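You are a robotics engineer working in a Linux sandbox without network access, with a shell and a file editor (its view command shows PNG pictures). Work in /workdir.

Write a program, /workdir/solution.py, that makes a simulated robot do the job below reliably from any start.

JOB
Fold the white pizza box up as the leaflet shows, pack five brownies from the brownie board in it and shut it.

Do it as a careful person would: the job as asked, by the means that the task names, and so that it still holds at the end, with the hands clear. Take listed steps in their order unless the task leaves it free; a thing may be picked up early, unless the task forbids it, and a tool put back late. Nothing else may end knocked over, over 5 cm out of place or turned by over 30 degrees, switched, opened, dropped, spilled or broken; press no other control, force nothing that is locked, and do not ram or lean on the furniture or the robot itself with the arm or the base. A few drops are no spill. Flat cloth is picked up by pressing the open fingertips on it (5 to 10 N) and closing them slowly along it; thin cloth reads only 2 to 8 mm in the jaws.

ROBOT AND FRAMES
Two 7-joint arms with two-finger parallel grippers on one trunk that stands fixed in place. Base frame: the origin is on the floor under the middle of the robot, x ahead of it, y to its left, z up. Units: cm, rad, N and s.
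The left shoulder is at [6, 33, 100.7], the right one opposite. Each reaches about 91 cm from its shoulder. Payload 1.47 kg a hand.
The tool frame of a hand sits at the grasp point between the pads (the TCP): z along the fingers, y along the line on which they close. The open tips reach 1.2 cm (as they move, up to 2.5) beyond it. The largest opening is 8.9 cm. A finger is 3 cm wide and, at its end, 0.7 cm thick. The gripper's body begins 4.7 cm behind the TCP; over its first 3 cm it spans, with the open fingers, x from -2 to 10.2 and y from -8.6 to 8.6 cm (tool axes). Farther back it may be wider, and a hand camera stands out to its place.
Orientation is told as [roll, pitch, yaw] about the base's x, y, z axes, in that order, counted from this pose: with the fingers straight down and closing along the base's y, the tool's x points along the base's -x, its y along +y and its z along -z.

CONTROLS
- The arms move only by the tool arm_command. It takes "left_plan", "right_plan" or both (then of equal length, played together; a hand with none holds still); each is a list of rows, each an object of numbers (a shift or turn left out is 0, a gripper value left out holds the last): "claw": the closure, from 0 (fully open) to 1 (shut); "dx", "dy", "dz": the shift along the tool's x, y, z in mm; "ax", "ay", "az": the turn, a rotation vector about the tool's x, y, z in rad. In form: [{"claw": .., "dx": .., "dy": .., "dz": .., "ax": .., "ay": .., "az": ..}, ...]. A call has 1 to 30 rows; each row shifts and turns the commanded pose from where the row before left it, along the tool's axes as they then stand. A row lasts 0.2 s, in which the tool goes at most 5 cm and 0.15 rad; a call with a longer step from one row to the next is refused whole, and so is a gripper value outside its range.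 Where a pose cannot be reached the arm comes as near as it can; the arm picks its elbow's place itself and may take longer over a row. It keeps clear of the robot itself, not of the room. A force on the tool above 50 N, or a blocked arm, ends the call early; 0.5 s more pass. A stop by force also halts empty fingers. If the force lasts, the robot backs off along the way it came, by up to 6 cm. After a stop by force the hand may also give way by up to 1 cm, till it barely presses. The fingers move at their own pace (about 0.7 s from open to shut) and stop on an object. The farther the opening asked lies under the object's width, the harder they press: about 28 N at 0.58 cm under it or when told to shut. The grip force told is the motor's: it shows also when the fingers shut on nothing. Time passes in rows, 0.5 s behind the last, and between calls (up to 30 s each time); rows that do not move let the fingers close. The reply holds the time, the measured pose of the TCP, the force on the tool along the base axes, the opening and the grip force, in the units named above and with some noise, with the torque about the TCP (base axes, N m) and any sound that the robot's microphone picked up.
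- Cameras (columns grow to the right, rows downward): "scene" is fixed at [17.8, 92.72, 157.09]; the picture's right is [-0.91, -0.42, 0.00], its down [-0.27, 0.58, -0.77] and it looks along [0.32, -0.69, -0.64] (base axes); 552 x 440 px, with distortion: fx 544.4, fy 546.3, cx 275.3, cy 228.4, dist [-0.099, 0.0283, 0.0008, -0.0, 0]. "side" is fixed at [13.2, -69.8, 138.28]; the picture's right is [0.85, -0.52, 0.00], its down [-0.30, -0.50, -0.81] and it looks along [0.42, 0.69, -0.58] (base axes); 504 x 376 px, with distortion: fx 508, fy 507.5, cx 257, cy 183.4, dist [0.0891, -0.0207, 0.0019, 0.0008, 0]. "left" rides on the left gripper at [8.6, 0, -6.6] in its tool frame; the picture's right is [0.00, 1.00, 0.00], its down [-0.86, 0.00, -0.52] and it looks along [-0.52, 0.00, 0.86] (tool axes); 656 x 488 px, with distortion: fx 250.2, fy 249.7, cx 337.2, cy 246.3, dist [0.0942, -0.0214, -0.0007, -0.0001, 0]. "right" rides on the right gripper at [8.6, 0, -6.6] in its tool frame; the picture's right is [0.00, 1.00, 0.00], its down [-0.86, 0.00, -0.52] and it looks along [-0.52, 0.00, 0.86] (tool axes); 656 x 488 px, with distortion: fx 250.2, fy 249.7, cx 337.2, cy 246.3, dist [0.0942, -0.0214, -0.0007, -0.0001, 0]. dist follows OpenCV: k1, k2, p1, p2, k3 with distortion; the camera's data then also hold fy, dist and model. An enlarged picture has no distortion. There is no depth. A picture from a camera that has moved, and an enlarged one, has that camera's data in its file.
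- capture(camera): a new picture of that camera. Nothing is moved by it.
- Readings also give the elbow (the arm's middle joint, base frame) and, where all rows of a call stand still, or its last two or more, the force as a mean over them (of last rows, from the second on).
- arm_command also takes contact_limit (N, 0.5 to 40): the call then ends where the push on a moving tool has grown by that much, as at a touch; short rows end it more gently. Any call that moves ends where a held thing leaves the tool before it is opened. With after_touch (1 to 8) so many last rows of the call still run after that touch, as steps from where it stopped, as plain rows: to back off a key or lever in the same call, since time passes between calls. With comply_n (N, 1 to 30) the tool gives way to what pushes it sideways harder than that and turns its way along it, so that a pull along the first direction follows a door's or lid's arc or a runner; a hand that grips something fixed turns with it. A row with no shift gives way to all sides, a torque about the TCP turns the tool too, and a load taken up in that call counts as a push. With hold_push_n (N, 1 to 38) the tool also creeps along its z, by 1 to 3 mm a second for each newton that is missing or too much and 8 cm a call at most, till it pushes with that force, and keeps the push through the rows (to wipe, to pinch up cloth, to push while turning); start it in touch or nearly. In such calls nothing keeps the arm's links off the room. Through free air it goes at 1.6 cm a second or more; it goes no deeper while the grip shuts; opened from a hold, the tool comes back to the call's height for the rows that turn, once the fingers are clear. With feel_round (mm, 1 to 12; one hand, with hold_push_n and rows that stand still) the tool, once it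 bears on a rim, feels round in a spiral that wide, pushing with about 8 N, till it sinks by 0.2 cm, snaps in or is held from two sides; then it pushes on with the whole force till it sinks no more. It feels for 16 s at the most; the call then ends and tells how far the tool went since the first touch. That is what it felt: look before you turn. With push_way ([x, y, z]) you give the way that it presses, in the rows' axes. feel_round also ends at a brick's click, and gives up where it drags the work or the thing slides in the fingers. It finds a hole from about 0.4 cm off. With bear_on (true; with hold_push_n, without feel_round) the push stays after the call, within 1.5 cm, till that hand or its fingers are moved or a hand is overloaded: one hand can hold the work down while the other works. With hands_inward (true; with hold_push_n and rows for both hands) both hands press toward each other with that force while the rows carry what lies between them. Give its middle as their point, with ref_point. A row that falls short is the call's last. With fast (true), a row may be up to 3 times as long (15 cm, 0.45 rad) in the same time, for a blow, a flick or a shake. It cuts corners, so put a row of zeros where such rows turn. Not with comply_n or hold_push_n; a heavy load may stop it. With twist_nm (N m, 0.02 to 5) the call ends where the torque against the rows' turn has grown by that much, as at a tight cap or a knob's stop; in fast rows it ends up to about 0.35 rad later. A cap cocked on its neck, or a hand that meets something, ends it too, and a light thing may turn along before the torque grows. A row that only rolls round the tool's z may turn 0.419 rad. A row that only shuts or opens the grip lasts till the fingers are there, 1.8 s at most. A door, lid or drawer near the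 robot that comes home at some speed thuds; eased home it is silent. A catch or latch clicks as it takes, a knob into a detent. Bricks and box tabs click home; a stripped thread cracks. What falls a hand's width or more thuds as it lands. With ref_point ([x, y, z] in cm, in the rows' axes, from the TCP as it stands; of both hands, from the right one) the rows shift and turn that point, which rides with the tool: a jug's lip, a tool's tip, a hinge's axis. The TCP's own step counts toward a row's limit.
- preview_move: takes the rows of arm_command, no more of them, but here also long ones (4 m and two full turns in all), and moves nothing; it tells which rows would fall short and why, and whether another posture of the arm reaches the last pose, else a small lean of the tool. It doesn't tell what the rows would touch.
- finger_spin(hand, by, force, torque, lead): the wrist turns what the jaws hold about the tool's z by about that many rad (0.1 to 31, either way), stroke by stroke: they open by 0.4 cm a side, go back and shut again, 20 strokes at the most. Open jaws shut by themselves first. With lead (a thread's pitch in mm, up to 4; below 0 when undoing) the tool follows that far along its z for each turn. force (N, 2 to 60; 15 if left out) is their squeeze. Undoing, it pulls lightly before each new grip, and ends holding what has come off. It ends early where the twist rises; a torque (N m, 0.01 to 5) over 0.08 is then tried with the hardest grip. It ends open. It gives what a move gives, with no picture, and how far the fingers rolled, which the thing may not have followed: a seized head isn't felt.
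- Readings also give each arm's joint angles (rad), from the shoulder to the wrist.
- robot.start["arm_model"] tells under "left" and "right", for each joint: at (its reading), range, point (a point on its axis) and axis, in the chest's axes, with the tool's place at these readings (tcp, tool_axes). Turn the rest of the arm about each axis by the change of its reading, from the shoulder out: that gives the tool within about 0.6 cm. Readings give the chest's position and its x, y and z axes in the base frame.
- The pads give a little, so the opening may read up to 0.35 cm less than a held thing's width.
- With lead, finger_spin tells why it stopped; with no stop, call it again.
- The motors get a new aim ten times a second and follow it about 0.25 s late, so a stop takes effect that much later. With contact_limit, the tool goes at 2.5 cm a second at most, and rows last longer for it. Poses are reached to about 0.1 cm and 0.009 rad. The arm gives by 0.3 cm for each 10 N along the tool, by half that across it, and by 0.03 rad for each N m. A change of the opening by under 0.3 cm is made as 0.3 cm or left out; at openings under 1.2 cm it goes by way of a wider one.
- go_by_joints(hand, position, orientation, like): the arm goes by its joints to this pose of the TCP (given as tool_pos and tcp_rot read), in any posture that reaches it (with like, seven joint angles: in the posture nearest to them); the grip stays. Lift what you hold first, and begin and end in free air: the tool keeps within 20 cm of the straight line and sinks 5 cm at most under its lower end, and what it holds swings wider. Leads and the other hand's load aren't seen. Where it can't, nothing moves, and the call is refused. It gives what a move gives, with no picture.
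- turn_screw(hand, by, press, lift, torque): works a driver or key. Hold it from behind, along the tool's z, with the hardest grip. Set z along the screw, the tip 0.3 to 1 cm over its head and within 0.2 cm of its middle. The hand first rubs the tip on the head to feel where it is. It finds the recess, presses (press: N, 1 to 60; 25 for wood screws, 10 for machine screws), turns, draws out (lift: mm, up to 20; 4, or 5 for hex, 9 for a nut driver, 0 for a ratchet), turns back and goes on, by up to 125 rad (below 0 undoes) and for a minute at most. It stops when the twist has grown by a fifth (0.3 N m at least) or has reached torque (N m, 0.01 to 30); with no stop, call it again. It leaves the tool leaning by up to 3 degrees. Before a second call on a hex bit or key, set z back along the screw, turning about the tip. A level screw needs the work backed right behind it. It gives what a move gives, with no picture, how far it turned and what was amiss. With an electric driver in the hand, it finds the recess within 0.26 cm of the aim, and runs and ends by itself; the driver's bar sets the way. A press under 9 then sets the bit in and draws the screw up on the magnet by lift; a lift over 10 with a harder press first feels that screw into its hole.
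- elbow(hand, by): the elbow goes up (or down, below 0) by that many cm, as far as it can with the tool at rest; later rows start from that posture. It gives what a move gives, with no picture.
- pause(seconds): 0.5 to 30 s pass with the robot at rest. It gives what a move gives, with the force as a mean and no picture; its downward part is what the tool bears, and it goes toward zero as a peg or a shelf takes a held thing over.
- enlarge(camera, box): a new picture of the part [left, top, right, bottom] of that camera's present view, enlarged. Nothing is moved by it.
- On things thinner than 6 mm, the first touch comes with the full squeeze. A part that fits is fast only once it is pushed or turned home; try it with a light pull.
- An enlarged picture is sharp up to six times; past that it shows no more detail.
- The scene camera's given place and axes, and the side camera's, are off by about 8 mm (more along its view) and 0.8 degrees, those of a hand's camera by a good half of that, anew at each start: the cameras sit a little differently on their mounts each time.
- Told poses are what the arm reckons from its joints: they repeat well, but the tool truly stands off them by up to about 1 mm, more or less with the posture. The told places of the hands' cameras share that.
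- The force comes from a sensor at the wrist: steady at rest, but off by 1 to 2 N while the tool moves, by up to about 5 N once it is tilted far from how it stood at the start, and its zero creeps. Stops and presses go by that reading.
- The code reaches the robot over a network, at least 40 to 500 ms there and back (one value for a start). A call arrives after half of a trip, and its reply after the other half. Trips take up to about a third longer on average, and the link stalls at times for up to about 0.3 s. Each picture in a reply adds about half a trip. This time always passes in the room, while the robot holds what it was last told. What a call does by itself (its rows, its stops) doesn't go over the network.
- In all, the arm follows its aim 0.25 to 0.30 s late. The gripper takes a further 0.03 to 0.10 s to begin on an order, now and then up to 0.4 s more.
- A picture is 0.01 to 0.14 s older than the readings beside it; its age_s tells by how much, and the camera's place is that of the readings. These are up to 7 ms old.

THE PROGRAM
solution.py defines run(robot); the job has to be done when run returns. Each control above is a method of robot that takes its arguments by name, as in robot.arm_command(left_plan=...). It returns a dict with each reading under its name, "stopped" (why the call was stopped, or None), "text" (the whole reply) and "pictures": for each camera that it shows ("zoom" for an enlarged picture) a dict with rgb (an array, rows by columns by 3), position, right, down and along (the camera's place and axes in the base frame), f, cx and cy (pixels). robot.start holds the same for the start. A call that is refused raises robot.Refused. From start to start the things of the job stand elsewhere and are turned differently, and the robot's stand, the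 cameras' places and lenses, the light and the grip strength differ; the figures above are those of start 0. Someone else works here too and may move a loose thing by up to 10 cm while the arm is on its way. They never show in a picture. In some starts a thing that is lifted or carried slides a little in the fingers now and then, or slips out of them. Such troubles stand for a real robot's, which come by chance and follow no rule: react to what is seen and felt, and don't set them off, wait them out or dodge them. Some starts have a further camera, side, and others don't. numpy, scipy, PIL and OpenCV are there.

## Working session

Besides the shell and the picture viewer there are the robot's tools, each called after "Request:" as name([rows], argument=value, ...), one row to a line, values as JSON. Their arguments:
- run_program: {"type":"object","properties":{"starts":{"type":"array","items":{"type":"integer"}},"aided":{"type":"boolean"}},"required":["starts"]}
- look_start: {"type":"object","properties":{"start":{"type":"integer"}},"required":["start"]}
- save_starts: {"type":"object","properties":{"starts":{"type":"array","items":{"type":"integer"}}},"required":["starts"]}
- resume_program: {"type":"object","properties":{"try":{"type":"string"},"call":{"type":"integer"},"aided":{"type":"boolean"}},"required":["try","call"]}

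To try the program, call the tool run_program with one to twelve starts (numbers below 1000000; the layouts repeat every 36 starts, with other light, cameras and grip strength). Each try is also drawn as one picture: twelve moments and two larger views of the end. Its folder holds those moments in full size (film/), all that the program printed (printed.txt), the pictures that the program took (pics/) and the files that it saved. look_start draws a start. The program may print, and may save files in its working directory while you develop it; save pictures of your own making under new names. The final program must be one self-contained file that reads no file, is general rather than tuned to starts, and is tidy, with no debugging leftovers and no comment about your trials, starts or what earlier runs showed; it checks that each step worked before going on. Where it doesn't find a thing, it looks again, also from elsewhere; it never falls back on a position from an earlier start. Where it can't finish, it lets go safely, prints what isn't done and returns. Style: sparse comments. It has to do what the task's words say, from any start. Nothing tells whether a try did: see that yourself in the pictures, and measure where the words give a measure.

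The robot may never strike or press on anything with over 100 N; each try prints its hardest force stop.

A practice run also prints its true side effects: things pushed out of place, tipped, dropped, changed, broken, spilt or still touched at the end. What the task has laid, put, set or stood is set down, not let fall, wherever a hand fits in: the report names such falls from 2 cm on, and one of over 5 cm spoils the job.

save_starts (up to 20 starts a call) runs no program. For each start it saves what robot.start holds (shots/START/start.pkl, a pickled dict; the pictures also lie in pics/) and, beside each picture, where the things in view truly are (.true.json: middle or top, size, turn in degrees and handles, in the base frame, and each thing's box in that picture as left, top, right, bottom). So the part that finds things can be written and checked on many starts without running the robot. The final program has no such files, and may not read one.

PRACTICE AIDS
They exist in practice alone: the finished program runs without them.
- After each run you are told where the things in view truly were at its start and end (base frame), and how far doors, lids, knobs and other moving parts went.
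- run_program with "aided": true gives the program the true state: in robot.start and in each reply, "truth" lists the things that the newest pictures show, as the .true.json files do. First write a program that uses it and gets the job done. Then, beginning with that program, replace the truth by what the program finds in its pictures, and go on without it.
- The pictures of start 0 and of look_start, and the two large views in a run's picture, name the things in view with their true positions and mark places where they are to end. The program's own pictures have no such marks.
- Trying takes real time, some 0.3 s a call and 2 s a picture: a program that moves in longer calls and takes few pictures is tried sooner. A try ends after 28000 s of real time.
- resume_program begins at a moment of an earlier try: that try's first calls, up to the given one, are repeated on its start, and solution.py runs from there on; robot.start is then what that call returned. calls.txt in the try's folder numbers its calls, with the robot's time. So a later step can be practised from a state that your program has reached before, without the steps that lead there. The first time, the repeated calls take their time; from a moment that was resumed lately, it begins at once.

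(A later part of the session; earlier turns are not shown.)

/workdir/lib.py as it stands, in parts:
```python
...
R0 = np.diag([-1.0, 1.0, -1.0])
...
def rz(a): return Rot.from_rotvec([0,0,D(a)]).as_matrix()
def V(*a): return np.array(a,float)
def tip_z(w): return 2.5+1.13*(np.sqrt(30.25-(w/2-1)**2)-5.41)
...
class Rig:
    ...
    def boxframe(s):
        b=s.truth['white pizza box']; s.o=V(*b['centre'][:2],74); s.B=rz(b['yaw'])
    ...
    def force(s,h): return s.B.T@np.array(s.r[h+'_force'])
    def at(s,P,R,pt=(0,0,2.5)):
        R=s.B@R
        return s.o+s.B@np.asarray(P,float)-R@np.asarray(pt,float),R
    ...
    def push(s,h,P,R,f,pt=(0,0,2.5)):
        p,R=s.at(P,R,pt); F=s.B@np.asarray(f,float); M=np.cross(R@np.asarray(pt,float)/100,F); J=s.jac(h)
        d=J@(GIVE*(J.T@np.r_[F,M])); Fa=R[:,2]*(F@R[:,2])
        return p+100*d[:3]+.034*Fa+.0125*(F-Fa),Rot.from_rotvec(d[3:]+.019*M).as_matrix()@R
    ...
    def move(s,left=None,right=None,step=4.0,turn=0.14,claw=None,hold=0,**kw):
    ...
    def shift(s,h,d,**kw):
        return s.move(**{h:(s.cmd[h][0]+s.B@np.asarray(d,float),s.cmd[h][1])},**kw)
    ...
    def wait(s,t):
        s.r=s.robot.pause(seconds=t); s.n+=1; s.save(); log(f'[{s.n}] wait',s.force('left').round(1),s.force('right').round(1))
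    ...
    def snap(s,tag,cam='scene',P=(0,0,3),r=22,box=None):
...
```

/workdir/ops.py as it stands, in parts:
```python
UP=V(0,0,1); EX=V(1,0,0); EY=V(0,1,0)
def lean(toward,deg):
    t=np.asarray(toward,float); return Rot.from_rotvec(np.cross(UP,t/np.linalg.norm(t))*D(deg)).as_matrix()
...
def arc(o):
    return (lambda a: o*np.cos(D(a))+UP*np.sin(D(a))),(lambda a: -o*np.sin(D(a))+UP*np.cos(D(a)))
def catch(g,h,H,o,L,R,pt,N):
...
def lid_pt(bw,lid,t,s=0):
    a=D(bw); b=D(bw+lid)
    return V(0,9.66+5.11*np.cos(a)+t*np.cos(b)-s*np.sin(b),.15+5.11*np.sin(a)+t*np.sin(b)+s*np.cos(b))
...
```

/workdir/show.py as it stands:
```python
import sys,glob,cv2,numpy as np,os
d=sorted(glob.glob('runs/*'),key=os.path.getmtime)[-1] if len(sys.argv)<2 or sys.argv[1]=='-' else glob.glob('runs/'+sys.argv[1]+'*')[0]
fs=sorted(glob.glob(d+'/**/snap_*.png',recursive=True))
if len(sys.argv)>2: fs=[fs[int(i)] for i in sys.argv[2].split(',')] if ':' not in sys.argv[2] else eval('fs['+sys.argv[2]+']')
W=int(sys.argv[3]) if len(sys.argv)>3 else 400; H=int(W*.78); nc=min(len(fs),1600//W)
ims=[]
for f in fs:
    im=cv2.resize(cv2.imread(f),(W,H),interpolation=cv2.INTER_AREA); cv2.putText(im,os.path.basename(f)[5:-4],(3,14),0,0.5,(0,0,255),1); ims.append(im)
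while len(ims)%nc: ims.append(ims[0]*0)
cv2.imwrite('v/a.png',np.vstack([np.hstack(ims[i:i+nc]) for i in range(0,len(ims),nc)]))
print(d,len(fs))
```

Request:
resume_program(try="044_start24", call=204, aided=true)

```text
start 24: the program ran to its end; ended at 395 s after 27 calls; force stops 0; side effects: sale box lid is still touched; picture: runs/045_start24/film.png
truly, at the start (base frame, cm): white pizza box middle [52.1, 10.0, 74.1], turned 0.0 degrees; brownie middle [64.8, -31.1, 75.9], turned 97.0 degrees; white pizza box inside top [52.1, 10.1, 74.3], turned 0.0 degrees; brownie middle [63.6, -23.8, 75.9], turned 105.0 degrees; brownie middle [56.5, -32.5, 75.9], turned 96.0 degrees; brownie middle [47.5, -30.3, 75.9], turned 100.0 degrees; brownie middle [55.2, -25.2, 75.9], turned 102.0 degrees; white pizza box left side middle [40.4, 9.9, 74.1], turned to 0.0 degrees (shut 90.0, open 0.0); white pizza box left back ear middle [40.4, 22.1, 74.1], turned to 0.0 degrees (shut 90.0, open 0.0); white pizza box left front ear middle [40.5, -2.3, 74.1], turned to -0.0 degrees (shut 90.0, open 0.0); white pizza box back wall middle [52.1, 22.2, 74.1], turned to -0.0 degrees (shut 90.0, open 0.0); white pizza box front wall middle [52.2, -2.3, 74.1], turned to -0.0 degrees (shut 90.0, open 0.0); white pizza box wall top middle [52.2, -5.1, 74.1], turned to -0.0 degrees (shut 90.0, open 0.0); white pizza box right side middle [63.8, 10.0, 74.1], turned to 0.0 degrees (shut 90.0, open 0.0); white pizza box inner wall middle [52.2, -8.0, 74.1], turned to 0.0 degrees (shut 90.0, open 0.0); white pizza box right back ear middle [63.8, 22.2, 74.1], turned to 0.0 degrees (shut 90.0, open 0.0)
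truly, at the end (base frame, cm): white pizza box middle [49.9, -12.8, 74.1], turned 9.0 degrees; brownie middle [64.9, -31.7, 75.9], turned 97.0 degrees; white pizza box inside top [49.9, -12.6, 74.3], turned 9.0 degrees; brownie middle [63.8, -24.3, 75.9], turned 104.0 degrees; brownie middle [56.5, -33.0, 75.9], turned 95.0 degrees; brownie middle [47.6, -30.7, 75.9], turned 99.0 degrees; brownie middle [55.4, -25.7, 75.9], turned 102.0 degrees; white pizza box back wall middle [48.4, -3.2, 76.7], turned to 89.9 degrees (shut 90.0, open 0.0); white pizza box right back ear middle [54.6, -2.6, 76.7], turned to 90.0 degrees (shut 90.0, open 0.0); white pizza box lid middle [48.6, -4.7, 88.3], turned to 9.2 degrees (shut 90.0, open 0.0); white pizza box right side middle [58.9, -11.4, 76.7], turned to 90.6 degrees (shut 90.0, open 0.0); white pizza box left back ear middle [42.2, -4.6, 76.7], turned to 90.1 degrees (shut 90.0, open 0.0); white pizza box inner wall middle [51.3, -21.7, 76.9], turned to 99.0 degrees (shut 90.0, open 0.0); white pizza box wall top middle [51.4, -22.0, 79.3], turned to 80.1 degrees (shut 90.0, open 0.0); white pizza box left side middle [40.8, -14.2, 76.7], turned to 89.8 degrees (shut 90.0, open 0.0); white pizza box front wall middle [51.4, -22.4, 76.7], turned to 89.5 degrees (shut 90.0, open 0.0)
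truly, parts that move: white pizza box left side turns from 90 (shut) to 0 (open) degrees: 0 at the start, 0 to 89.8 on the way, 89.8 at the end; white pizza box left back ear turns from 90 (shut) to 0 (open) degrees: 0 at the start, 0 to 102.2 on the way, 90.1 at the end; white pizza box left front ear turns from 90 (shut) to 0 (open) degrees: -0 at the start, -0 to -0 on the way, -0 at the end; white pizza box back wall turns from 90 (shut) to 0 (open) degrees: -0 at the start, -0 to 90.4 on the way, 89.9 at the end; white pizza box front wall turns from 90 (shut) to 0 (open) degrees: -0 at the start, -0 to 89.5 on the way, 89.5 at the end; white pizza box wall top turns from 90 (shut) to 0 (open) degrees: -0 at the start, -0 to 80.1 on the way, 80.1 at the end; white pizza box right side turns from 90 (shut) to 0 (open) degrees: 0 at the start, 0 to 90.6 on the way, 90.6 at the end; white pizza box inner wall turns from 90 (shut) to 0 (open) degrees: 0 at the start, 0 to 99 on the way, 99 at the end
```

```bash
cd /workdir && ./L | cut -c1-220; python3 show.py - : 520
```

```text
[205] t=369.1 l: tip [-0.28 20.28 18.01] F [ 0.6  0.3 -0.7] w 0.0  fw=90 iw=99 lbe=102 lf=92 lid=10 llw=89 ls=90 rlw=94 wt=80
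[206] t=372.0 l: tip [-0.21  5.48 17.5 ] F [ 0.7  1.  -0.3] w 0.0  fw=90 iw=99 lbe=102 lf=92 lid=22 llw=89 ls=90 rlw=94 wt=80
[208] SNAP up fw=90 iw=99 lbe=102 lf=92 lid=22 llw=89 ls=90 rlw=94 wt=80 [([50.4, 1.1, 74.2], 2.0, 0)]
[209] t=374.2 r: tip [-9.12 -4.    2.89] F [-0.3 -0.9 -0.2] w 3.01  bw=63 iw=99 lbe=89 lf=92 lid=10 llw=89 ls=90 rbe=90 rlw=94
[210] t=375.3 r: tip [-9.18 -6.97  8.78] F [-0.3 -0.9 -0.4] w 3.01  bw=63 iw=99 lbe=89 lf=92 lid=10 llw=89 ls=90 rlw=94 wt=80
[211] t=377.1 r: tip [ -0.02 -11.94   2.74] F [-0.2 -0.9 -0.5] w 0.0  fw=90 iw=99 lf=92 lid=10 llw=89 ls=90 rlw=94 rs=91 wt=80
[212] t=378.2 l: tip [-0.19  4.   16.7 ] F [ 0.9  0.5 -0.4] w 0.0  fw=90 iw=99 lf=92 lid=11 llw=89 ls=90 rlw=94 rs=91 wt=80
[213] t=379.3 l: tip [-0.17  3.23 16.18] F [ 0.9  0.5 -0.4] w 0.0  fw=90 iw=99 lf=92 lid=11 llw=89 ls=90 rlw=94 rs=91 wt=80
[214] t=380.3 l: tip [-0.18  2.46 15.54] F [ 0.9  0.4 -0.5] w 0.0  fw=90 iw=99 lf=92 lid=11 llw=89 ls=90 rlw=94 rs=91 wt=80
[215] t=381.4 l: tip [-0.2   1.74 14.88] F [ 0.7  0.5 -0.8] w 0.0  fw=90 iw=99 lf=92 lid=12 llw=89 ls=90 rlw=94 rs=91 wt=80
[216] t=382.4 l: tip [-0.19  1.03 14.2 ] F [ 0.9  0.3 -0.7] w 0.0  fw=90 iw=99 lf=92 lid=12 llw=89 ls=90 rlw=94 rs=91 wt=80
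[217] SNAP in fw=90 iw=99 lf=92 lid=12 llw=89 ls=90 rlw=94 rs=91 wt=80 [([50.1, -11.3, 74.2], 3.0, 0)]
[218] t=383.7 l: tip [-0.19  0.38 13.45] F [ 0.6  0.5 -0.7] w 0.0  fw=90 iw=99 lf=92 lid=12 llw=89 ls=90 rlw=94 rs=91 wt=80
[219] t=384.7 l: tip [-0.16 -0.26 12.71] F [ 0.7  0.4 -0.9] w 0.0  fw=90 iw=99 lf=92 lid=12 llw=89 ls=90 rlw=94 rs=91 wt=80
[220] t=385.8 l: tip [-0.17 -0.71 11.87] F [ 0.8  0.5 -0.8] w 0.0  bw=79 fw=90 iw=99 lf=92 lid=12 ls=90 rlw=94 rs=91 wt=80
[221] t=387.0 l: tip [-0.17 -1.33 10.8 ] F [ 0.6  0.9 -0.6] w 0.0  bw=82 fw=90 iw=99 lid=12 llw=89 ls=90 rlw=94 rs=91 wt=80
[222] t=388.9 l: tip [-0.22 -1.87  9.7 ] F [ 0.7  1.1 -0.3] w 0.0  bw=84 fw=90 iw=99 lid=12 ls=90 rbe=90 rlw=94 rs=91 wt=80
[223] t=390.1 l: tip [-0.2  -2.22  8.82] F [ 0.4  0.7 -0.8] w 0.0  bw=87 fw=90 iw=99 lid=12 ls=90 rbe=90 rlw=94 rs=91 wt=80
[224] SNAP in bw=87 fw=90 iw=99 lid=12 ls=90 rbe=90 rlw=94 rs=91 wt=80 [([49.9, -11.9, 74.2], 7.0, 0)]
[225] t=391.4 l: tip [-0.18 -2.42  7.88] F [1.  1.  0.1] w 0.0  bw=88 fw=90 iw=99 lid=12 ls=90 rbe=90 rlw=94 rs=91 wt=80
[226] t=392.5 l: tip [-0.25 -2.63  6.89] F [ 0.2  1.1 -0.8] w 0.0  bw=90 fw=90 iw=99 lid=12 ls=90 rbe=90 rlw=94 rs=91 wt=80
[227] t=393.6 l: tip [-0.12 -2.69  5.91] F [ 1.5  1.6 -0.1] w 0.0  bw=90 iw=99 lbe=90 lid=11 ls=90 rbe=90 rlw=94 rs=91 wt=80
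[228] t=394.6 l: tip [-0.19 -2.78  4.98] F [0.7 1.4 0.5] w 0.0  bw=90 fw=90 iw=99 lbe=90 lid=9 ls=90 rbe=90 rs=91 wt=80
[229] SNAP in bw=90 fw=90 iw=99 lbe=90 lid=9 ls=90 rbe=90 rs=91 wt=80 [([49.9, -12.8, 74.1], 9.0, 0)]
[231] SNAP in bw=90 fw=90 iw=99 lbe=90 lid=9 ls=90 rbe=90 rs=91 wt=80 [([49.9, -12.8, 74.1], 9.0, 0)]
runs/045_start24 5
```

View /workdir/v/a.png

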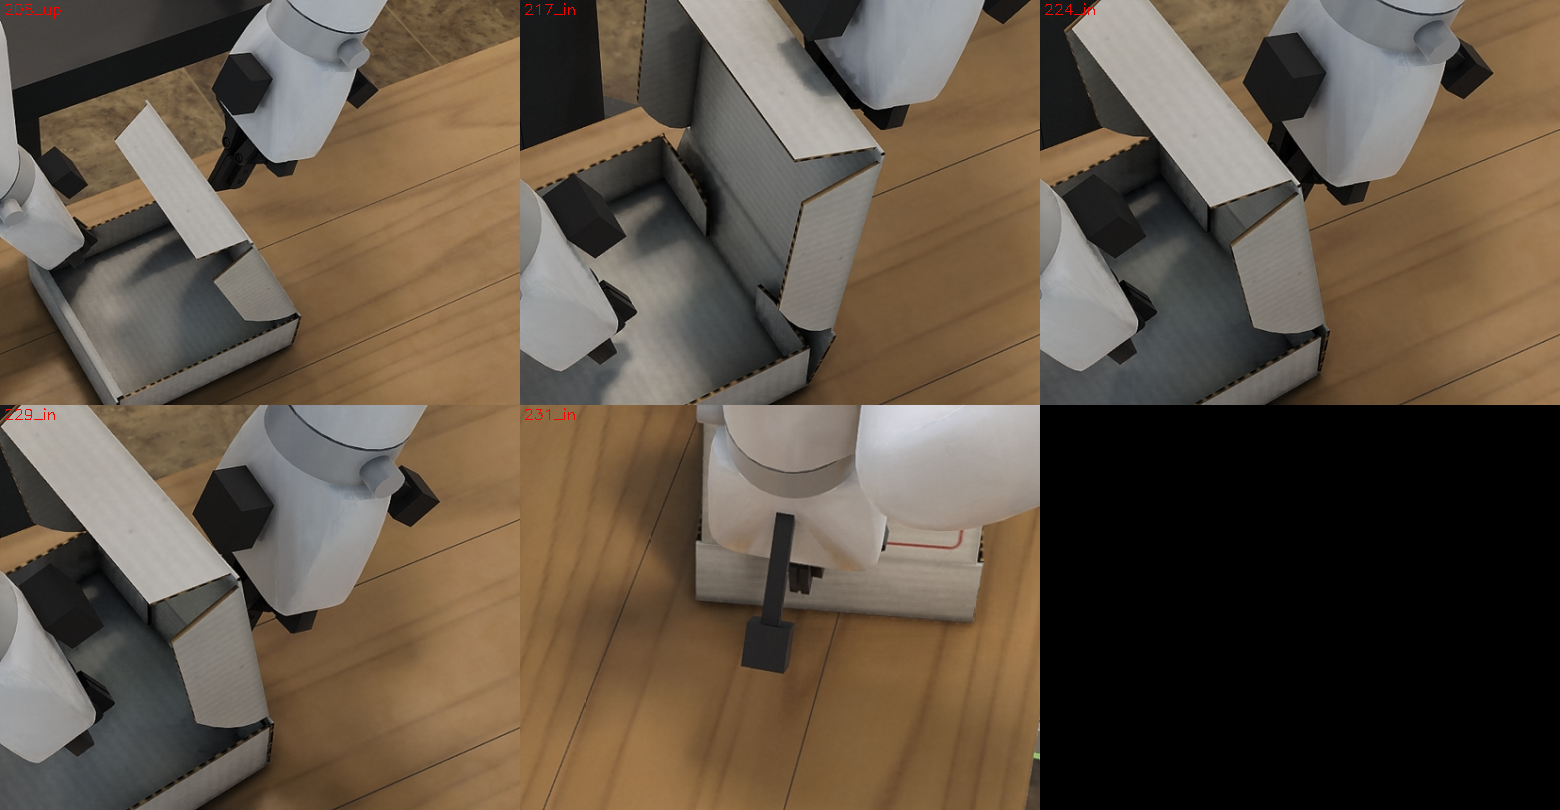

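```bash
cd /workdir && cat > e.py <<'EOF'
def run(robot):
    np.set_printoptions(suppress=True,linewidth=200)
    g=Rig(robot); h='left'
    g.move(right=(*g.cmd['right'],3),hold=3); g.shift('right',(0,-3,6)); g.snap('a'); g.boxframe()
    RR=lean(-EY,14)@rz(90)@R0; pr=V(1.45*np.sign(RR[1,0]),0,tip_z(6))
    g.move(right=[(*g.at((-3,-10,10),RR,pr),6),g.at((0,-9.25,6.3),RR,pr),g.push('right',(0,-9.25,5.55),RR,(0,0,-10),pr)],step=2,hold=2)
    R=lean(EY,20)@rz(270)@R0; pt=V(1.45*np.sign(-R[1,0]),0,2.5)
    def C(b,l,t): return g.at(lid_pt(b,l,t,-.15),R,pt)
    g.move(left=[g.at((0,33,3),R,pt)]+[g.at(lid_pt(b,0,18.33,-.15)+R@V(0,0,3),R,pt) for b in(15,25,35,45,55,65)],step=3)
    g.move(left=[C(75,0,15),C(89,0,14),C(90,15,14),C(90,25,14)],step=3); g.snap('up',P=(0,10,10),r=24)
    for l in(32,36,40,44,48,52,56,60,65,70,74,78,82,86,90):
        if g.move(left=C(90,l,14),step=3,hold=1) or np.linalg.norm(g.force('left'))>15: break
        if l in(48,74): g.snap('in',P=(0,0,6),r=16)
    g.snap('in',P=(0,0,4),r=16); g.snap('in',cam='right')
EOF
./B 044 204
```

```text
Tue Dec 29 03:30:44 2026
```

Request:
resume_program(try="044_start24", call=204, aided=true)

```text
start 24: the program ran to its end; ended at 393 s after 25 calls; force stops 0; side effects: sale box roll is still touched; sale box lid is still touched; picture: runs/046_start24/film.png
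truly, at the start (base frame, cm): white pizza box middle [52.1, 10.0, 74.1], turned 0.0 degrees; brownie middle [64.8, -31.1, 75.9], turned 97.0 degrees; white pizza box inside top [52.1, 10.1, 74.3], turned 0.0 degrees; brownie middle [63.6, -23.8, 75.9], turned 105.0 degrees; brownie middle [56.5, -32.5, 75.9], turned 96.0 degrees; brownie middle [47.5, -30.3, 75.9], turned 100.0 degrees; brownie middle [55.2, -25.2, 75.9], turned 102.0 degrees; white pizza box left side middle [40.4, 9.9, 74.1], turned to 0.0 degrees (shut 90.0, open 0.0); white pizza box left back ear middle [40.4, 22.1, 74.1], turned to 0.0 degrees (shut 90.0, open 0.0); white pizza box left front ear middle [40.5, -2.3, 74.1], turned to -0.0 degrees (shut 90.0, open 0.0); white pizza box back wall middle [52.1, 22.2, 74.1], turned to -0.0 degrees (shut 90.0, open 0.0); white pizza box front wall middle [52.2, -2.3, 74.1], turned to -0.0 degrees (shut 90.0, open 0.0); white pizza box wall top middle [52.2, -5.1, 74.1], turned to -0.0 degrees (shut 90.0, open 0.0); white pizza box right side middle [63.8, 10.0, 74.1], turned to 0.0 degrees (shut 90.0, open 0.0); white pizza box inner wall middle [52.2, -8.0, 74.1], turned to 0.0 degrees (shut 90.0, open 0.0); white pizza box right back ear middle [63.8, 22.2, 74.1], turned to 0.0 degrees (shut 90.0, open 0.0)
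truly, at the end (base frame, cm): white pizza box middle [50.7, 1.0, 74.1], turned 1.0 degrees; brownie middle [64.8, -31.1, 75.9], turned 97.0 degrees; white pizza box inside top [50.7, 1.2, 74.3], turned 1.0 degrees; brownie middle [63.6, -23.8, 75.9], turned 105.0 degrees; brownie middle [56.5, -32.5, 75.9], turned 96.0 degrees; brownie middle [47.5, -30.3, 75.9], turned 100.0 degrees; brownie middle [55.2, -25.2, 75.9], turned 102.0 degrees; white pizza box wall top middle [50.9, -8.4, 79.3], turned to 80.0 degrees (shut 90.0, open 0.0); white pizza box lid flap middle [50.9, -7.6, 81.6], turned to 92.3 degrees (shut 90.0, open 0.0); white pizza box lid middle [50.7, 1.7, 81.5], turned to 75.0 degrees (shut 90.0, open 0.0); white pizza box front wall middle [50.9, -8.7, 76.7], turned to 89.6 degrees (shut 90.0, open 0.0); white pizza box inner wall middle [50.9, -8.0, 76.9], turned to 99.0 degrees (shut 90.0, open 0.0); white pizza box right front ear middle [57.1, -8.2, 76.7], turned to 89.6 degrees (shut 90.0, open 0.0); white pizza box left lid wing middle [42.0, 0.7, 79.6], turned to 89.4 degrees (shut 90.0, open 0.0); white pizza box right lid wing middle [59.2, 1.0, 79.6], turned to 94.0 degrees (shut 90.0, open 0.0); white pizza box left side middle [41.5, 0.8, 76.7], turned to 89.7 degrees (shut 90.0, open 0.0)
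truly, parts that move: white pizza box left side turns from 90 (shut) to 0 (open) degrees: 0 at the start, 0 to 89.7 on the way, 89.7 at the end; white pizza box left back ear turns from 90 (shut) to 0 (open) degrees: 0 at the start, 0 to 102.2 on the way, 102.2 at the end; white pizza box left front ear turns from 90 (shut) to 0 (open) degrees: -0 at the start, -0 to -0 on the way, -0 at the end; white pizza box back wall turns from 90 (shut) to 0 (open) degrees: -0 at the start, -0 to -0 on the way, -0 at the end; white pizza box front wall turns from 90 (shut) to 0 (open) degrees: -0 at the start, -0 to 89.6 on the way, 89.6 at the end; white pizza box wall top turns from 90 (shut) to 0 (open) degrees: -0 at the start, -0 to 80.1 on the way, 80 at the end; white pizza box right side turns from 90 (shut) to 0 (open) degrees: 0 at the start, 0 to 90.6 on the way, 90.6 at the end; white pizza box inner wall turns from 90 (shut) to 0 (open) degrees: 0 at the start, 0 to 99 on the way, 99 at the end
```

```bash
cd /workdir && ./L | cut -c1-220; python3 show.py - : 520
```

```text
[205] t=367.9 r: tip [-9.09 -3.99  2.83] F [-0.2 -1.1 -0.1] w 3.01  fw=90 iw=99 lbe=102 lf=92 lid=-2 llw=89 ls=90 rlw=94 wt=80
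[206] t=369.0 r: tip [-9.15 -6.97  8.78] F [-0.3 -0.9 -0.4] w 3.01  fw=90 iw=99 lbe=102 lf=92 lid=-2 llw=89 ls=90 rlw=94 wt=80
[208] SNAP a fw=90 iw=99 lf=92 lid=-2 llw=89 ls=90 rfe=90 rlw=94 wt=80 [([50.3, 1.2, 74.1], 2.0, 0)]
[209] t=372.1 r: tip [ -0.06 -10.64   4.67] F [-1.4 -1.3 10.3] w 6.14  fw=90 iw=99 lf=92 lid=-2 llw=89 ls=90 rfe=90 rlw=94 wt=80
[210] t=376.2 l: tip [-0.13 20.31 17.9 ] F [ 0.8  0.7 -0.8] w 0.0 (r F [-1. -2. 10.])  fw=90 iw=99 lf=92 lid=10 llw=89 ls=90 rfe=90 rlw=94 wt=80
[211] t=378.2 l: tip [-0.15  5.52 17.49] F [ 0.9  1.1 -0.3] w 0.0 (r F [-1. -1. 10.])  fw=90 iw=99 lf=92 lid=23 llw=89 ls=90 rfe=90 rlw=94 wt=80
[212] SNAP up fw=90 iw=99 lf=92 lid=23 llw=89 ls=90 rlw=94 rs=91 wt=80 [([50.3, 1.2, 74.2], 2.0, 0)]
[213] t=379.5 l: tip [-0.17  3.99 16.65] F [ 0.6  1.  -0.4] w 0.0 (r F [-1. -1. 10.])  fw=90 iw=99 lf=92 lid=30 llw=89 ls=90 rlw=94 rs=91 wt=80
[214] t=380.5 l: tip [-0.16  3.21 16.16] F [ 1.3  0.9 -0.3] w 0.0 (r F [-1. -1. 10.])  fw=90 iw=99 lf=92 lid=34 llw=89 ls=90 rlw=94 rs=91 wt=80
[215] t=381.6 l: tip [-0.17  2.46 15.52] F [0.5 0.8 0. ] w 0.0 (r F [-1. -1. 10.])  fw=90 iw=99 lf=92 lid=38 llw=89 ls=90 rlw=94 rs=91 wt=80
[216] t=382.7 l: tip [-0.19  1.67 14.9 ] F [ 0.5  0.6 -0.2] w 0.0 (r F [-1. -1. 10.])  fw=90 iw=99 lf=92 lid=42 llw=89 ls=90 rlw=94 rs=91 wt=80
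[217] t=383.8 l: tip [-0.15  1.   14.22] F [0.8 0.5 0. ] w 0.0 (r F [-1. -1. 10.])  fw=90 iw=99 lf=92 lid=46 llw=89 ls=90 rlw=94 rs=91 wt=80
[218] SNAP in fw=90 iw=99 lf=92 lid=46 llw=89 ls=90 rfe=90 rlw=94 wt=80 [([50.4, 1.2, 74.2], 2.0, 0)]
[219] t=385.0 l: tip [-0.17  0.31 13.49] F [1.1 0.7 0. ] w 0.0 (r F [-1. -1. 10.])  fw=90 iw=99 lf=92 lid=50 llw=89 ls=90 rfe=90 rlw=94 wt=80
[220] t=386.1 l: tip [-0.17 -0.28 12.67] F [0.7 0.6 0.1] w 0.0 (r F [-1. -1. 10.])  fw=90 iw=99 lf=92 lid=55 llw=89 ls=90 rfe=90 rlw=94 wt=80
[221] t=387.1 l: tip [-0.16 -0.77 11.84] F [0.7 0.7 0.1] w 0.0 (r F [-1. -1. 10.])  fw=90 iw=99 lf=92 lid=59 llw=89 ls=90 rfe=90 rlw=94 wt=80
[222] t=388.2 l: tip [-0.2  -1.31 10.79] F [ 1.  -0.1  0. ] w 0.0 (r F [-1. -1. 10.])  fw=90 iw=99 lf=92 lid=64 llw=89 ls=90 rfe=90 rlw=94 wt=80
[223] t=389.2 l: tip [-0.15 -1.83  9.65] F [ 0.9 -0.3  0.1] w 0.0 (r F [-1. -1. 10.])  fw=90 iw=99 lf=92 lid=69 llw=89 ls=90 rfe=90 rlw=94 wt=80
[224] t=390.3 l: tip [-0.2  -2.13  8.75] F [0.7 0.3 0. ] w 0.0 (r F [-1. -1. 10.])  fw=90 iw=99 lf=92 lid=74 llw=89 ls=90 rfe=90 rlw=94 wt=80
[225] SNAP in fw=90 iw=99 lf=92 lid=74 llw=89 ls=90 rfe=90 rlw=94 wt=80 [([50.4, 1.2, 74.1], 2.0, 0)]
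[226] t=391.5 l: tip [-0.13 -2.28  8.44] F [-4.   4.6 12.3] w 0.0 (r F [-1. -1. 10.])  fw=90 iw=99 lf=92 lid=75 llw=89 ls=90 rfe=90 rlw=94 wt=80
[227] t=392.6 l: tip [ 0.17 -2.5   8.41] F [-6.8  8.3 26.2] w 0.0 (r F [ 0. -3. 10.])  fw=90 iw=99 lf=92 lid=75 llw=89 ls=90 rfe=90 rlw=94 wt=80
[228] SNAP in fw=90 iw=99 lf=92 lid=75 llw=89 ls=90 rfe=90 rlw=94 wt=80 [([50.7, 1.0, 74.1], 1.0, 0)]
[229] SNAP in fw=90 iw=99 lf=92 lid=75 llw=89 ls=90 rfe=90 rlw=94 wt=80 [([50.7, 1.0, 74.1], 1.0, 0)]
runs/046_start24 6
```

View /workdir/v/a.png

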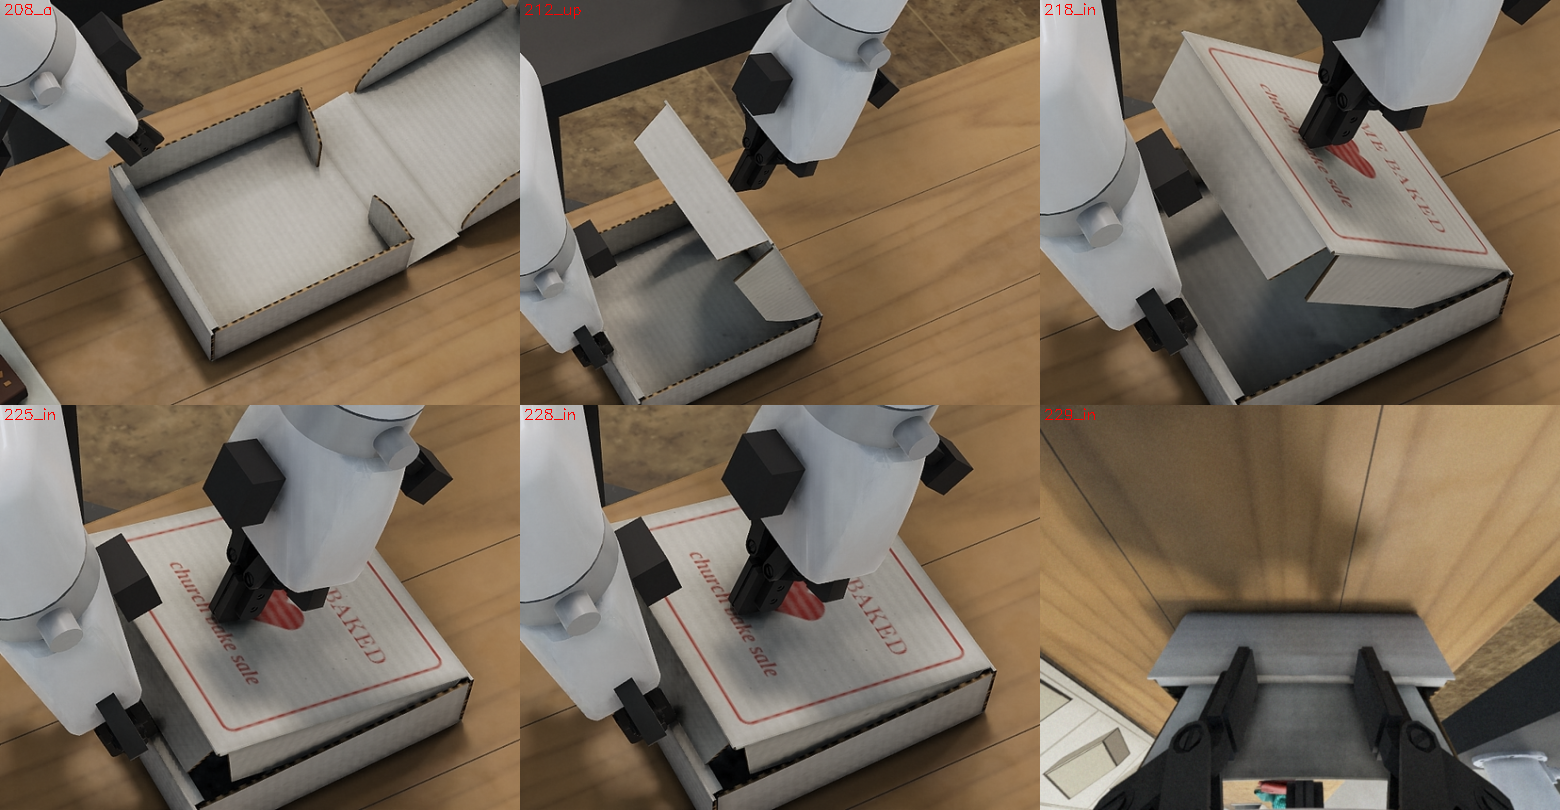

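```bash
cd /workdir && cat > e.py <<'EOF'
def run(robot):
    np.set_printoptions(suppress=True,linewidth=200)
    g=Rig(robot); h='left'
    RR=lean(-EY,14)@rz(90)@R0; pr=V(1.45*np.sign(RR[1,0]),0,tip_z(6))
    R=lean(EY,20)@rz(270)@R0; pt=V(1.45*np.sign(-R[1,0]),0,2.5)
    def C(b,l,t): return g.at(lid_pt(b,l,t,-.15),R,pt)
    g.move(left=C(90,62,14))
    g.move(right=[g.at((0,-9.25,5.9),RR,pr),g.at((0,-8.5,5.9),RR,pr),g.push('right',(0,-8.5,5.7),RR,(0,0,-10),pr)],step=2,hold=2)
    for l in(65,70,74,77,80,83):
        if g.move(left=C(90,l,14),step=3,hold=1) or np.linalg.norm(g.force('left'))>15: break
    g.snap('in',P=(0,0,4),r=16); g.snap('in',cam='right')
    g.move(right=[g.at((0,-8.8,6.2),RR,pr),g.at((0,-12,9),RR,pr)])
    for l in(86,88,90,91,92,93):
        if g.move(left=C(90,l,14),step=3,hold=1) or np.linalg.norm(g.force('left'))>15: break
    g.snap('shut',P=(0,0,4),r=16)
    g.shift('left',(0,0,6)); g.wait(5); g.shift('left',(0,10,6))
    g.snap('end',P=(0,0,4),r=16); g.snap('end',cam='right')
EOF
./B 046 224
```

```text
Tue Dec 29 03:32:39 2026
```

Request:
resume_program(try="046_start24", call=224, aided=true)

```text
start 24: the program ran to its end; ended at 415 s after 23 calls; force stops 0; side effects: sale box lid is still touched; picture: runs/047_start24/film.png
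truly, at the start (base frame, cm): white pizza box middle [52.1, 10.0, 74.1], turned 0.0 degrees; brownie middle [64.8, -31.1, 75.9], turned 97.0 degrees; white pizza box inside top [52.1, 10.1, 74.3], turned 0.0 degrees; brownie middle [63.6, -23.8, 75.9], turned 105.0 degrees; brownie middle [56.5, -32.5, 75.9], turned 96.0 degrees; brownie middle [47.5, -30.3, 75.9], turned 100.0 degrees; brownie middle [55.2, -25.2, 75.9], turned 102.0 degrees; white pizza box left side middle [40.4, 9.9, 74.1], turned to 0.0 degrees (shut 90.0, open 0.0); white pizza box left back ear middle [40.4, 22.1, 74.1], turned to 0.0 degrees (shut 90.0, open 0.0); white pizza box left front ear middle [40.5, -2.3, 74.1], turned to -0.0 degrees (shut 90.0, open 0.0); white pizza box back wall middle [52.1, 22.2, 74.1], turned to -0.0 degrees (shut 90.0, open 0.0); white pizza box front wall middle [52.2, -2.3, 74.1], turned to -0.0 degrees (shut 90.0, open 0.0); white pizza box wall top middle [52.2, -5.1, 74.1], turned to -0.0 degrees (shut 90.0, open 0.0); white pizza box right side middle [63.8, 10.0, 74.1], turned to 0.0 degrees (shut 90.0, open 0.0); white pizza box inner wall middle [52.2, -8.0, 74.1], turned to 0.0 degrees (shut 90.0, open 0.0); white pizza box right back ear middle [63.8, 22.2, 74.1], turned to 0.0 degrees (shut 90.0, open 0.0)
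truly, at the end (base frame, cm): white pizza box middle [50.4, 1.1, 74.2], turned 2.0 degrees; brownie middle [64.8, -31.1, 75.9], turned 97.0 degrees; white pizza box inside top [50.4, 1.3, 74.3], turned 2.0 degrees; brownie middle [63.6, -23.8, 75.9], turned 105.0 degrees; brownie middle [56.5, -32.5, 75.9], turned 96.0 degrees; brownie middle [47.5, -30.3, 75.9], turned 100.0 degrees; brownie middle [55.2, -25.2, 75.9], turned 102.0 degrees; white pizza box lid middle [50.1, 9.1, 86.7], turned to 57.7 degrees (shut 90.0, open 0.0); white pizza box lid flap middle [50.3, 3.2, 93.6], turned to 98.2 degrees (shut 90.0, open 0.0); white pizza box wall top middle [50.7, -8.2, 79.3], turned to 80.0 degrees (shut 90.0, open 0.0); white pizza box front wall middle [50.8, -8.6, 76.7], turned to 89.5 degrees (shut 90.0, open 0.0); white pizza box inner wall middle [50.7, -7.9, 76.9], turned to 99.1 degrees (shut 90.0, open 0.0); white pizza box left lid wing middle [41.5, 6.9, 86.1], turned to 89.3 degrees (shut 90.0, open 0.0); white pizza box right front ear middle [56.9, -8.0, 76.7], turned to 89.6 degrees (shut 90.0, open 0.0); white pizza box right lid wing middle [58.7, 7.5, 86.1], turned to 94.0 degrees (shut 90.0, open 0.0); white pizza box back wall middle [50.0, 12.1, 76.4], turned to 59.7 degrees (shut 90.0, open 0.0)
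truly, parts that move: white pizza box left side turns from 90 (shut) to 0 (open) degrees: 0 at the start, 0 to 89.9 on the way, 89.9 at the end; white pizza box left back ear turns from 90 (shut) to 0 (open) degrees: 0 at the start, 0 to 102.2 on the way, 102.2 at the end; white pizza box left front ear turns from 90 (shut) to 0 (open) degrees: -0 at the start, -0 to -0 on the way, -0 at the end; white pizza box back wall turns from 90 (shut) to 0 (open) degrees: -0 at the start, -0 to 59.7 on the way, 59.7 at the end; white pizza box front wall turns from 90 (shut) to 0 (open) degrees: -0 at the start, -0 to 89.6 on the way, 89.5 at the end; white pizza box wall top turns from 90 (shut) to 0 (open) degrees: -0 at the start, -0 to 80.1 on the way, 80 at the end; white pizza box right side turns from 90 (shut) to 0 (open) degrees: 0 at the start, 0 to 90.6 on the way, 90.6 at the end; white pizza box inner wall turns from 90 (shut) to 0 (open) degrees: 0 at the start, 0 to 99.1 on the way, 99.1 at the end
```

```bash
cd /workdir && ./L | cut -c1-220; python3 show.py - : 520
```

```text
[225] t=391.1 l: tip [-0.23 -1.01 11.46] F [ 1.   0.2 -0.3] w 0.0 (r F [-1. -1. 10.])  fw=90 iw=99 lf=92 lid=62 llw=89 ls=90 rlw=94 rs=91 wt=80
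[226] t=392.5 r: tip [ 0.02 -9.84  5.01] F [-0.  -0.6  0. ] w 6.02 stopped in row 3 (right hand): the held thing left the tool; the commanded pose is now the measured one fw=90 iw=99 lf=92 lid=62 llw=89 ls=90 rlw=94 rs=9
[227] t=393.6 l: tip [-0.18 -1.32 10.79] F [ 0.9  0.1 -0.2] w 0.0  fw=90 iw=99 lf=92 lid=64 llw=89 ls=90 rlw=94 rs=91 wt=80
[228] t=394.7 l: tip [-0.11 -1.77  9.72] F [1.3 0.5 0.8] w 0.0  fw=90 iw=99 lf=93 lid=68 llw=89 ls=90 rlw=94 rs=91 wt=80
[229] t=395.7 l: tip [-0.2  -2.09  8.7 ] F [1.1 0.8 1.3] w 0.0  fw=90 iw=99 lf=102 lid=74 llw=89 ls=90 rlw=94 rs=91 wt=80
[230] t=396.8 l: tip [-0.15 -2.36  8.03] F [ 1.2  0.1 -0.1] w 0.0  fw=90 iw=99 lf=103 lid=78 llw=89 ls=90 rlw=94 rs=91 wt=80
[231] t=397.9 l: tip [-0.14 -2.46  7.35] F [0.5 0.6 0.3] w 0.0  fw=90 iw=99 lf=105 lid=82 llw=89 ls=90 rlw=94 rs=91 wt=80
[232] t=398.9 l: tip [-0.12 -2.57  6.89] F [-0.1  2.1  4.7] w 0.0  fw=90 iw=99 lf=109 lid=84 llw=89 ls=90 rlw=94 rs=91 wt=80
[234] SNAP in fw=90 iw=99 lf=109 lid=84 llw=89 ls=90 rfe=90 rlw=94 wt=80 [([50.4, 1.1, 74.1], 2.0, 0)]
[235] SNAP in fw=90 iw=99 lf=109 lid=84 llw=89 ls=90 rfe=90 rlw=94 wt=80 [([50.4, 1.1, 74.1], 2.0, 0)]
[236] t=400.7 r: tip [ -0.06 -13.33   8.3 ] F [-0.1 -0.6 -0.3] w 6.02  fw=90 iw=99 lf=98 lid=86 llw=89 ls=90 rfe=90 rlw=94 wt=80
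[237] t=402.6 l: tip [-0.24 -2.75  5.9 ] F [0.9 0.4 0.1] w 0.0  fw=90 iw=99 lf=98 lid=89 llw=89 ls=90 rlw=94 rs=91 wt=80
[238] t=403.6 l: tip [-0.22 -2.79  5.46] F [ 1.  -0.   0.8] w 0.0  fw=90 iw=99 lf=98 lid=92 llw=89 ls=90 rlw=94 rs=91 wt=80
[239] t=404.7 l: tip [-0.21 -2.81  5.41] F [-2.1  1.8  8.5] w 0.0  fw=90 iw=99 lf=98 lid=92 llw=89 ls=90 rlw=94 rs=91 wt=80
[240] t=405.8 l: tip [-0.16 -2.84  5.41] F [-3.4  2.8 12.1] w 0.0  fw=90 iw=99 lf=98 lid=92 llw=89 ls=90 rlw=94 rs=91 wt=80
[241] t=406.8 l: tip [-0.16 -2.85  5.4 ] F [-4.2  3.3 15.4] w 0.0  fw=90 iw=99 lf=98 lid=92 llw=89 ls=90 rlw=94 rs=91 wt=80
[242] SNAP shut fw=90 iw=99 lf=98 lid=92 llw=89 ls=90 rlw=94 rs=91 wt=80 [([50.5, 1.1, 74.1], 2.0, 0)]
[243] t=408.1 l: tip [-0.21 -2.77 10.44] F [ 1.1  0.1 -0.6] w 0.0  fw=90 iw=99 lf=98 lid=73 llw=89 ls=90 rfe=90 rlw=94 wt=80
[244] wait [ 1.1  0.2 -0.5] [-0.  -0.3 -0.1]
[245] t=415.1 l: tip [-0.17  7.33 16.39] F [ 1.1 -0.  -0.5] w 0.0  bw=60 fw=90 iw=99 lf=98 lid=58 llw=89 rfe=90 rlw=94 wt=80
[246] SNAP end bw=60 fw=90 iw=99 lf=98 lid=58 llw=89 rfe=90 rlw=94 wt=80 [([50.4, 1.1, 74.1], 2.0, 0)]
[247] SNAP end bw=60 fw=90 iw=99 lf=98 lid=58 llw=89 rfe=90 rlw=94 wt=80 [([50.4, 1.1, 74.1], 2.0, 0)]
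runs/047_start24 5
```

View /workdir/v/a.png

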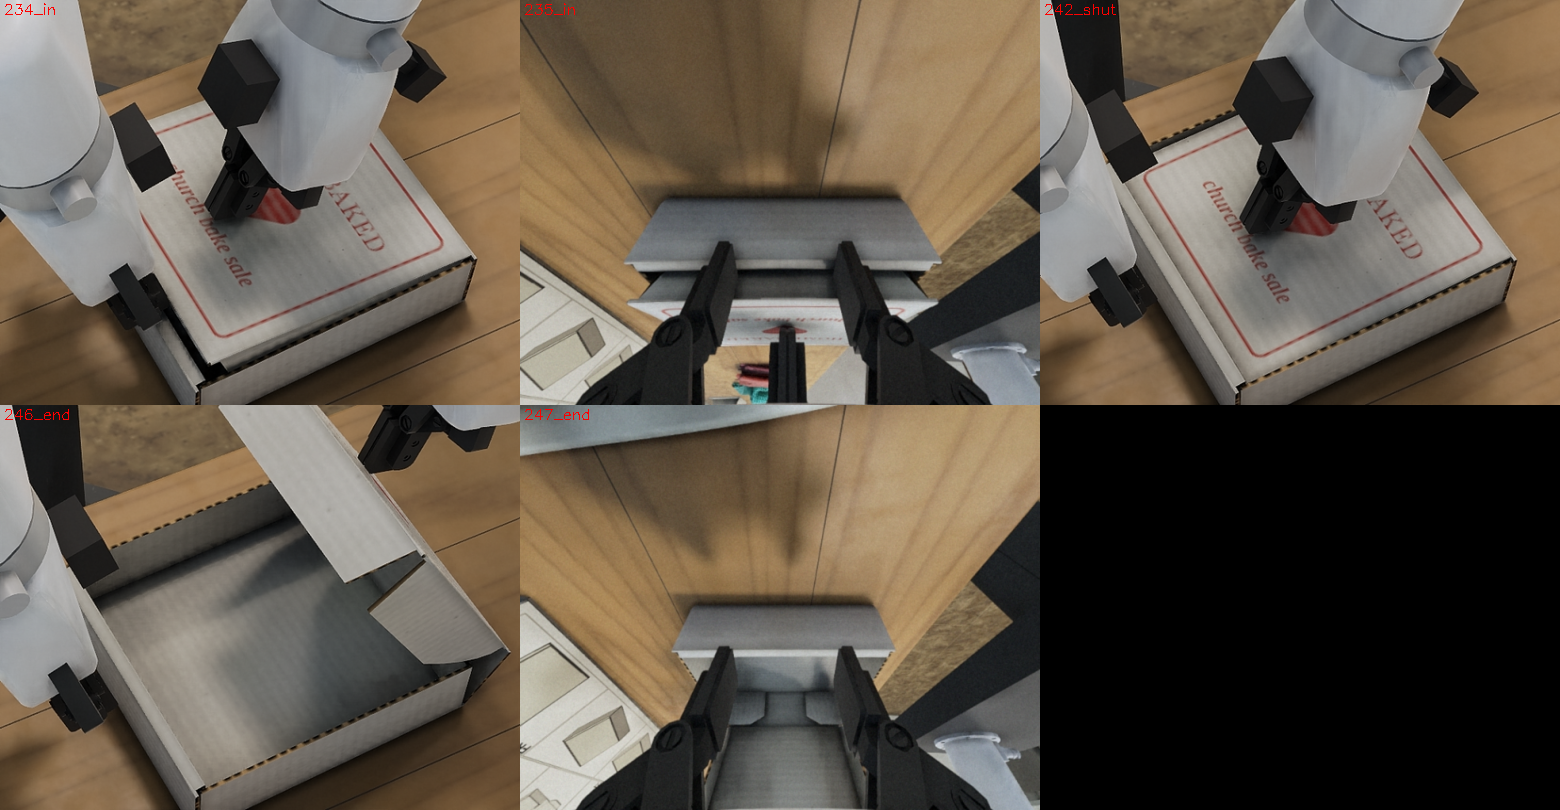

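```bash
cd /workdir
cat > e.py <<'EOF'
def run(robot):
    np.set_printoptions(suppress=True,linewidth=200)
    g=Rig(robot); h='left'; N=17; T=4.5; L=4.3
    H=V(0,33.1,.15); o=EY; R=rz(270)@R0; u,n=arc(o); pt=V(-1.45*np.sign(R[:,0]@o),0,2.5)
    d,dz=catch(g,h,H,o,L,R,pt,N); H=H+o*d
    def C(a):
        if a<=90:
            s=np.interp(a,[36,75],[0,.9]); k=np.interp(a,[24,36,48,60,75,90],[N,.85*N,2.2*T,1.55*T,1.2*T,T])
            f=-k*u(a)+T*n(a) if a<30 else -k*o
            return g.push(h,H+u(a)*L-n(a)*.15-UP*(s-dz*(1-a/90)),R,f,pt)
        return g.push(h,H+u(a)*(L-.9)-n(a)*.15,R,T*n(a),pt)
    g.move(**{h:[C(a) for a in (12,24,36,48,60,75,90)]},step=5)
    P=lambda a: g.push(h,H+u(a)*(L-.9*(a>=85))-n(a)*.15-UP*(.9*(a<85)),R,2*n(a),pt)
    for top in (105,120,135):
        for a in (90,top,top,97,88,80,70,60,50):
            g.move(left=P(a),hold=6)
EOF
./B 042 142
```

```text
Tue Dec 29 03:37:14 2026
```

Request:
resume_program(try="042_start24", call=142, aided=true)

```text
start 24: the program ran to its end; ended at 302 s after 33 calls; force stops 0; side effects: sale box lid is still touched; picture: runs/048_start24/film.png
truly, at the start (base frame, cm): white pizza box middle [52.1, 10.0, 74.1], turned 0.0 degrees; brownie middle [64.8, -31.1, 75.9], turned 97.0 degrees; white pizza box inside top [52.1, 10.1, 74.3], turned 0.0 degrees; brownie middle [63.6, -23.8, 75.9], turned 105.0 degrees; brownie middle [56.5, -32.5, 75.9], turned 96.0 degrees; brownie middle [47.5, -30.3, 75.9], turned 100.0 degrees; brownie middle [55.2, -25.2, 75.9], turned 102.0 degrees; white pizza box left side middle [40.4, 9.9, 74.1], turned to 0.0 degrees (shut 90.0, open 0.0); white pizza box left back ear middle [40.4, 22.1, 74.1], turned to 0.0 degrees (shut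 90.0, open 0.0); white pizza box left front ear middle [40.5, -2.3, 74.1], turned to -0.0 degrees (shut 90.0, open 0.0); white pizza box back wall middle [52.1, 22.2, 74.1], turned to -0.0 degrees (shut 90.0, open 0.0); white pizza box front wall middle [52.2, -2.3, 74.1], turned to -0.0 degrees (shut 90.0, open 0.0); white pizza box wall top middle [52.2, -5.1, 74.1], turned to -0.0 degrees (shut 90.0, open 0.0); white pizza box right side middle [63.8, 10.0, 74.1], turned to 0.0 degrees (shut 90.0, open 0.0); white pizza box inner wall middle [52.2, -8.0, 74.1], turned to 0.0 degrees (shut 90.0, open 0.0); white pizza box right back ear middle [63.8, 22.2, 74.1], turned to 0.0 degrees (shut 90.0, open 0.0)
truly, at the end (base frame, cm): white pizza box middle [51.5, 2.9, 74.2], turned 0.0 degrees; brownie middle [64.8, -31.1, 75.9], turned 97.0 degrees; white pizza box inside top [51.5, 3.1, 74.3], turned 0.0 degrees; brownie middle [63.6, -23.8, 75.9], turned 105.0 degrees; brownie middle [56.5, -32.5, 75.9], turned 96.0 degrees; brownie middle [47.5, -30.3, 75.9], turned 100.0 degrees; brownie middle [55.2, -25.2, 75.9], turned 102.0 degrees; white pizza box lid middle [51.5, 26.9, 74.1], turned to 0.0 degrees (shut 90.0, open 0.0); white pizza box lid flap middle [51.4, 36.5, 76.2], turned to 76.3 degrees (shut 90.0, open 0.0); white pizza box back wall middle [51.5, 15.2, 74.1], turned to -0.0 degrees (shut 90.0, open 0.0); white pizza box left lid wing middle [40.7, 27.2, 74.2], turned to 0.1 degrees (shut 90.0, open 0.0); white pizza box right lid wing middle [62.2, 27.2, 74.2], turned to 0.1 degrees (shut 90.0, open 0.0); white pizza box right back ear middle [57.7, 12.3, 76.7], turned to 90.0 degrees (shut 90.0, open 0.0); white pizza box left back ear middle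 [45.1, 11.6, 76.7], turned to 102.3 degrees (shut 90.0, open 0.0); white pizza box right side middle [60.6, 2.9, 76.7], turned to 90.6 degrees (shut 90.0, open 0.0); white pizza box left side middle [42.3, 2.9, 76.7], turned to 90.1 degrees (shut 90.0, open 0.0)
truly, parts that move: white pizza box left side turns from 90 (shut) to 0 (open) degrees: 0 at the start, 0 to 90.2 on the way, 90.1 at the end; white pizza box left back ear turns from 90 (shut) to 0 (open) degrees: 0 at the start, 0 to 102.4 on the way, 102.3 at the end; white pizza box left front ear turns from 90 (shut) to 0 (open) degrees: -0 at the start, -0 to 89.6 on the way, 89.6 at the end; white pizza box back wall turns from 90 (shut) to 0 (open) degrees: -0 at the start, -0 to 0.1 on the way, -0 at the end; white pizza box front wall turns from 90 (shut) to 0 (open) degrees: -0 at the start, -0 to 89.6 on the way, 89.5 at the end; white pizza box wall top turns from 90 (shut) to 0 (open) degrees: -0 at the start, -0 to 81.7 on the way, 80.2 at the end; white pizza box right side turns from 90 (shut) to 0 (open) degrees: 0 at the start, 0 to 90.6 on the way, 90.6 at the end; white pizza box inner wall turns from 90 (shut) to 0 (open) degrees: 0 at the start, 0 to 98.9 on the way, 98.9 at the end
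```

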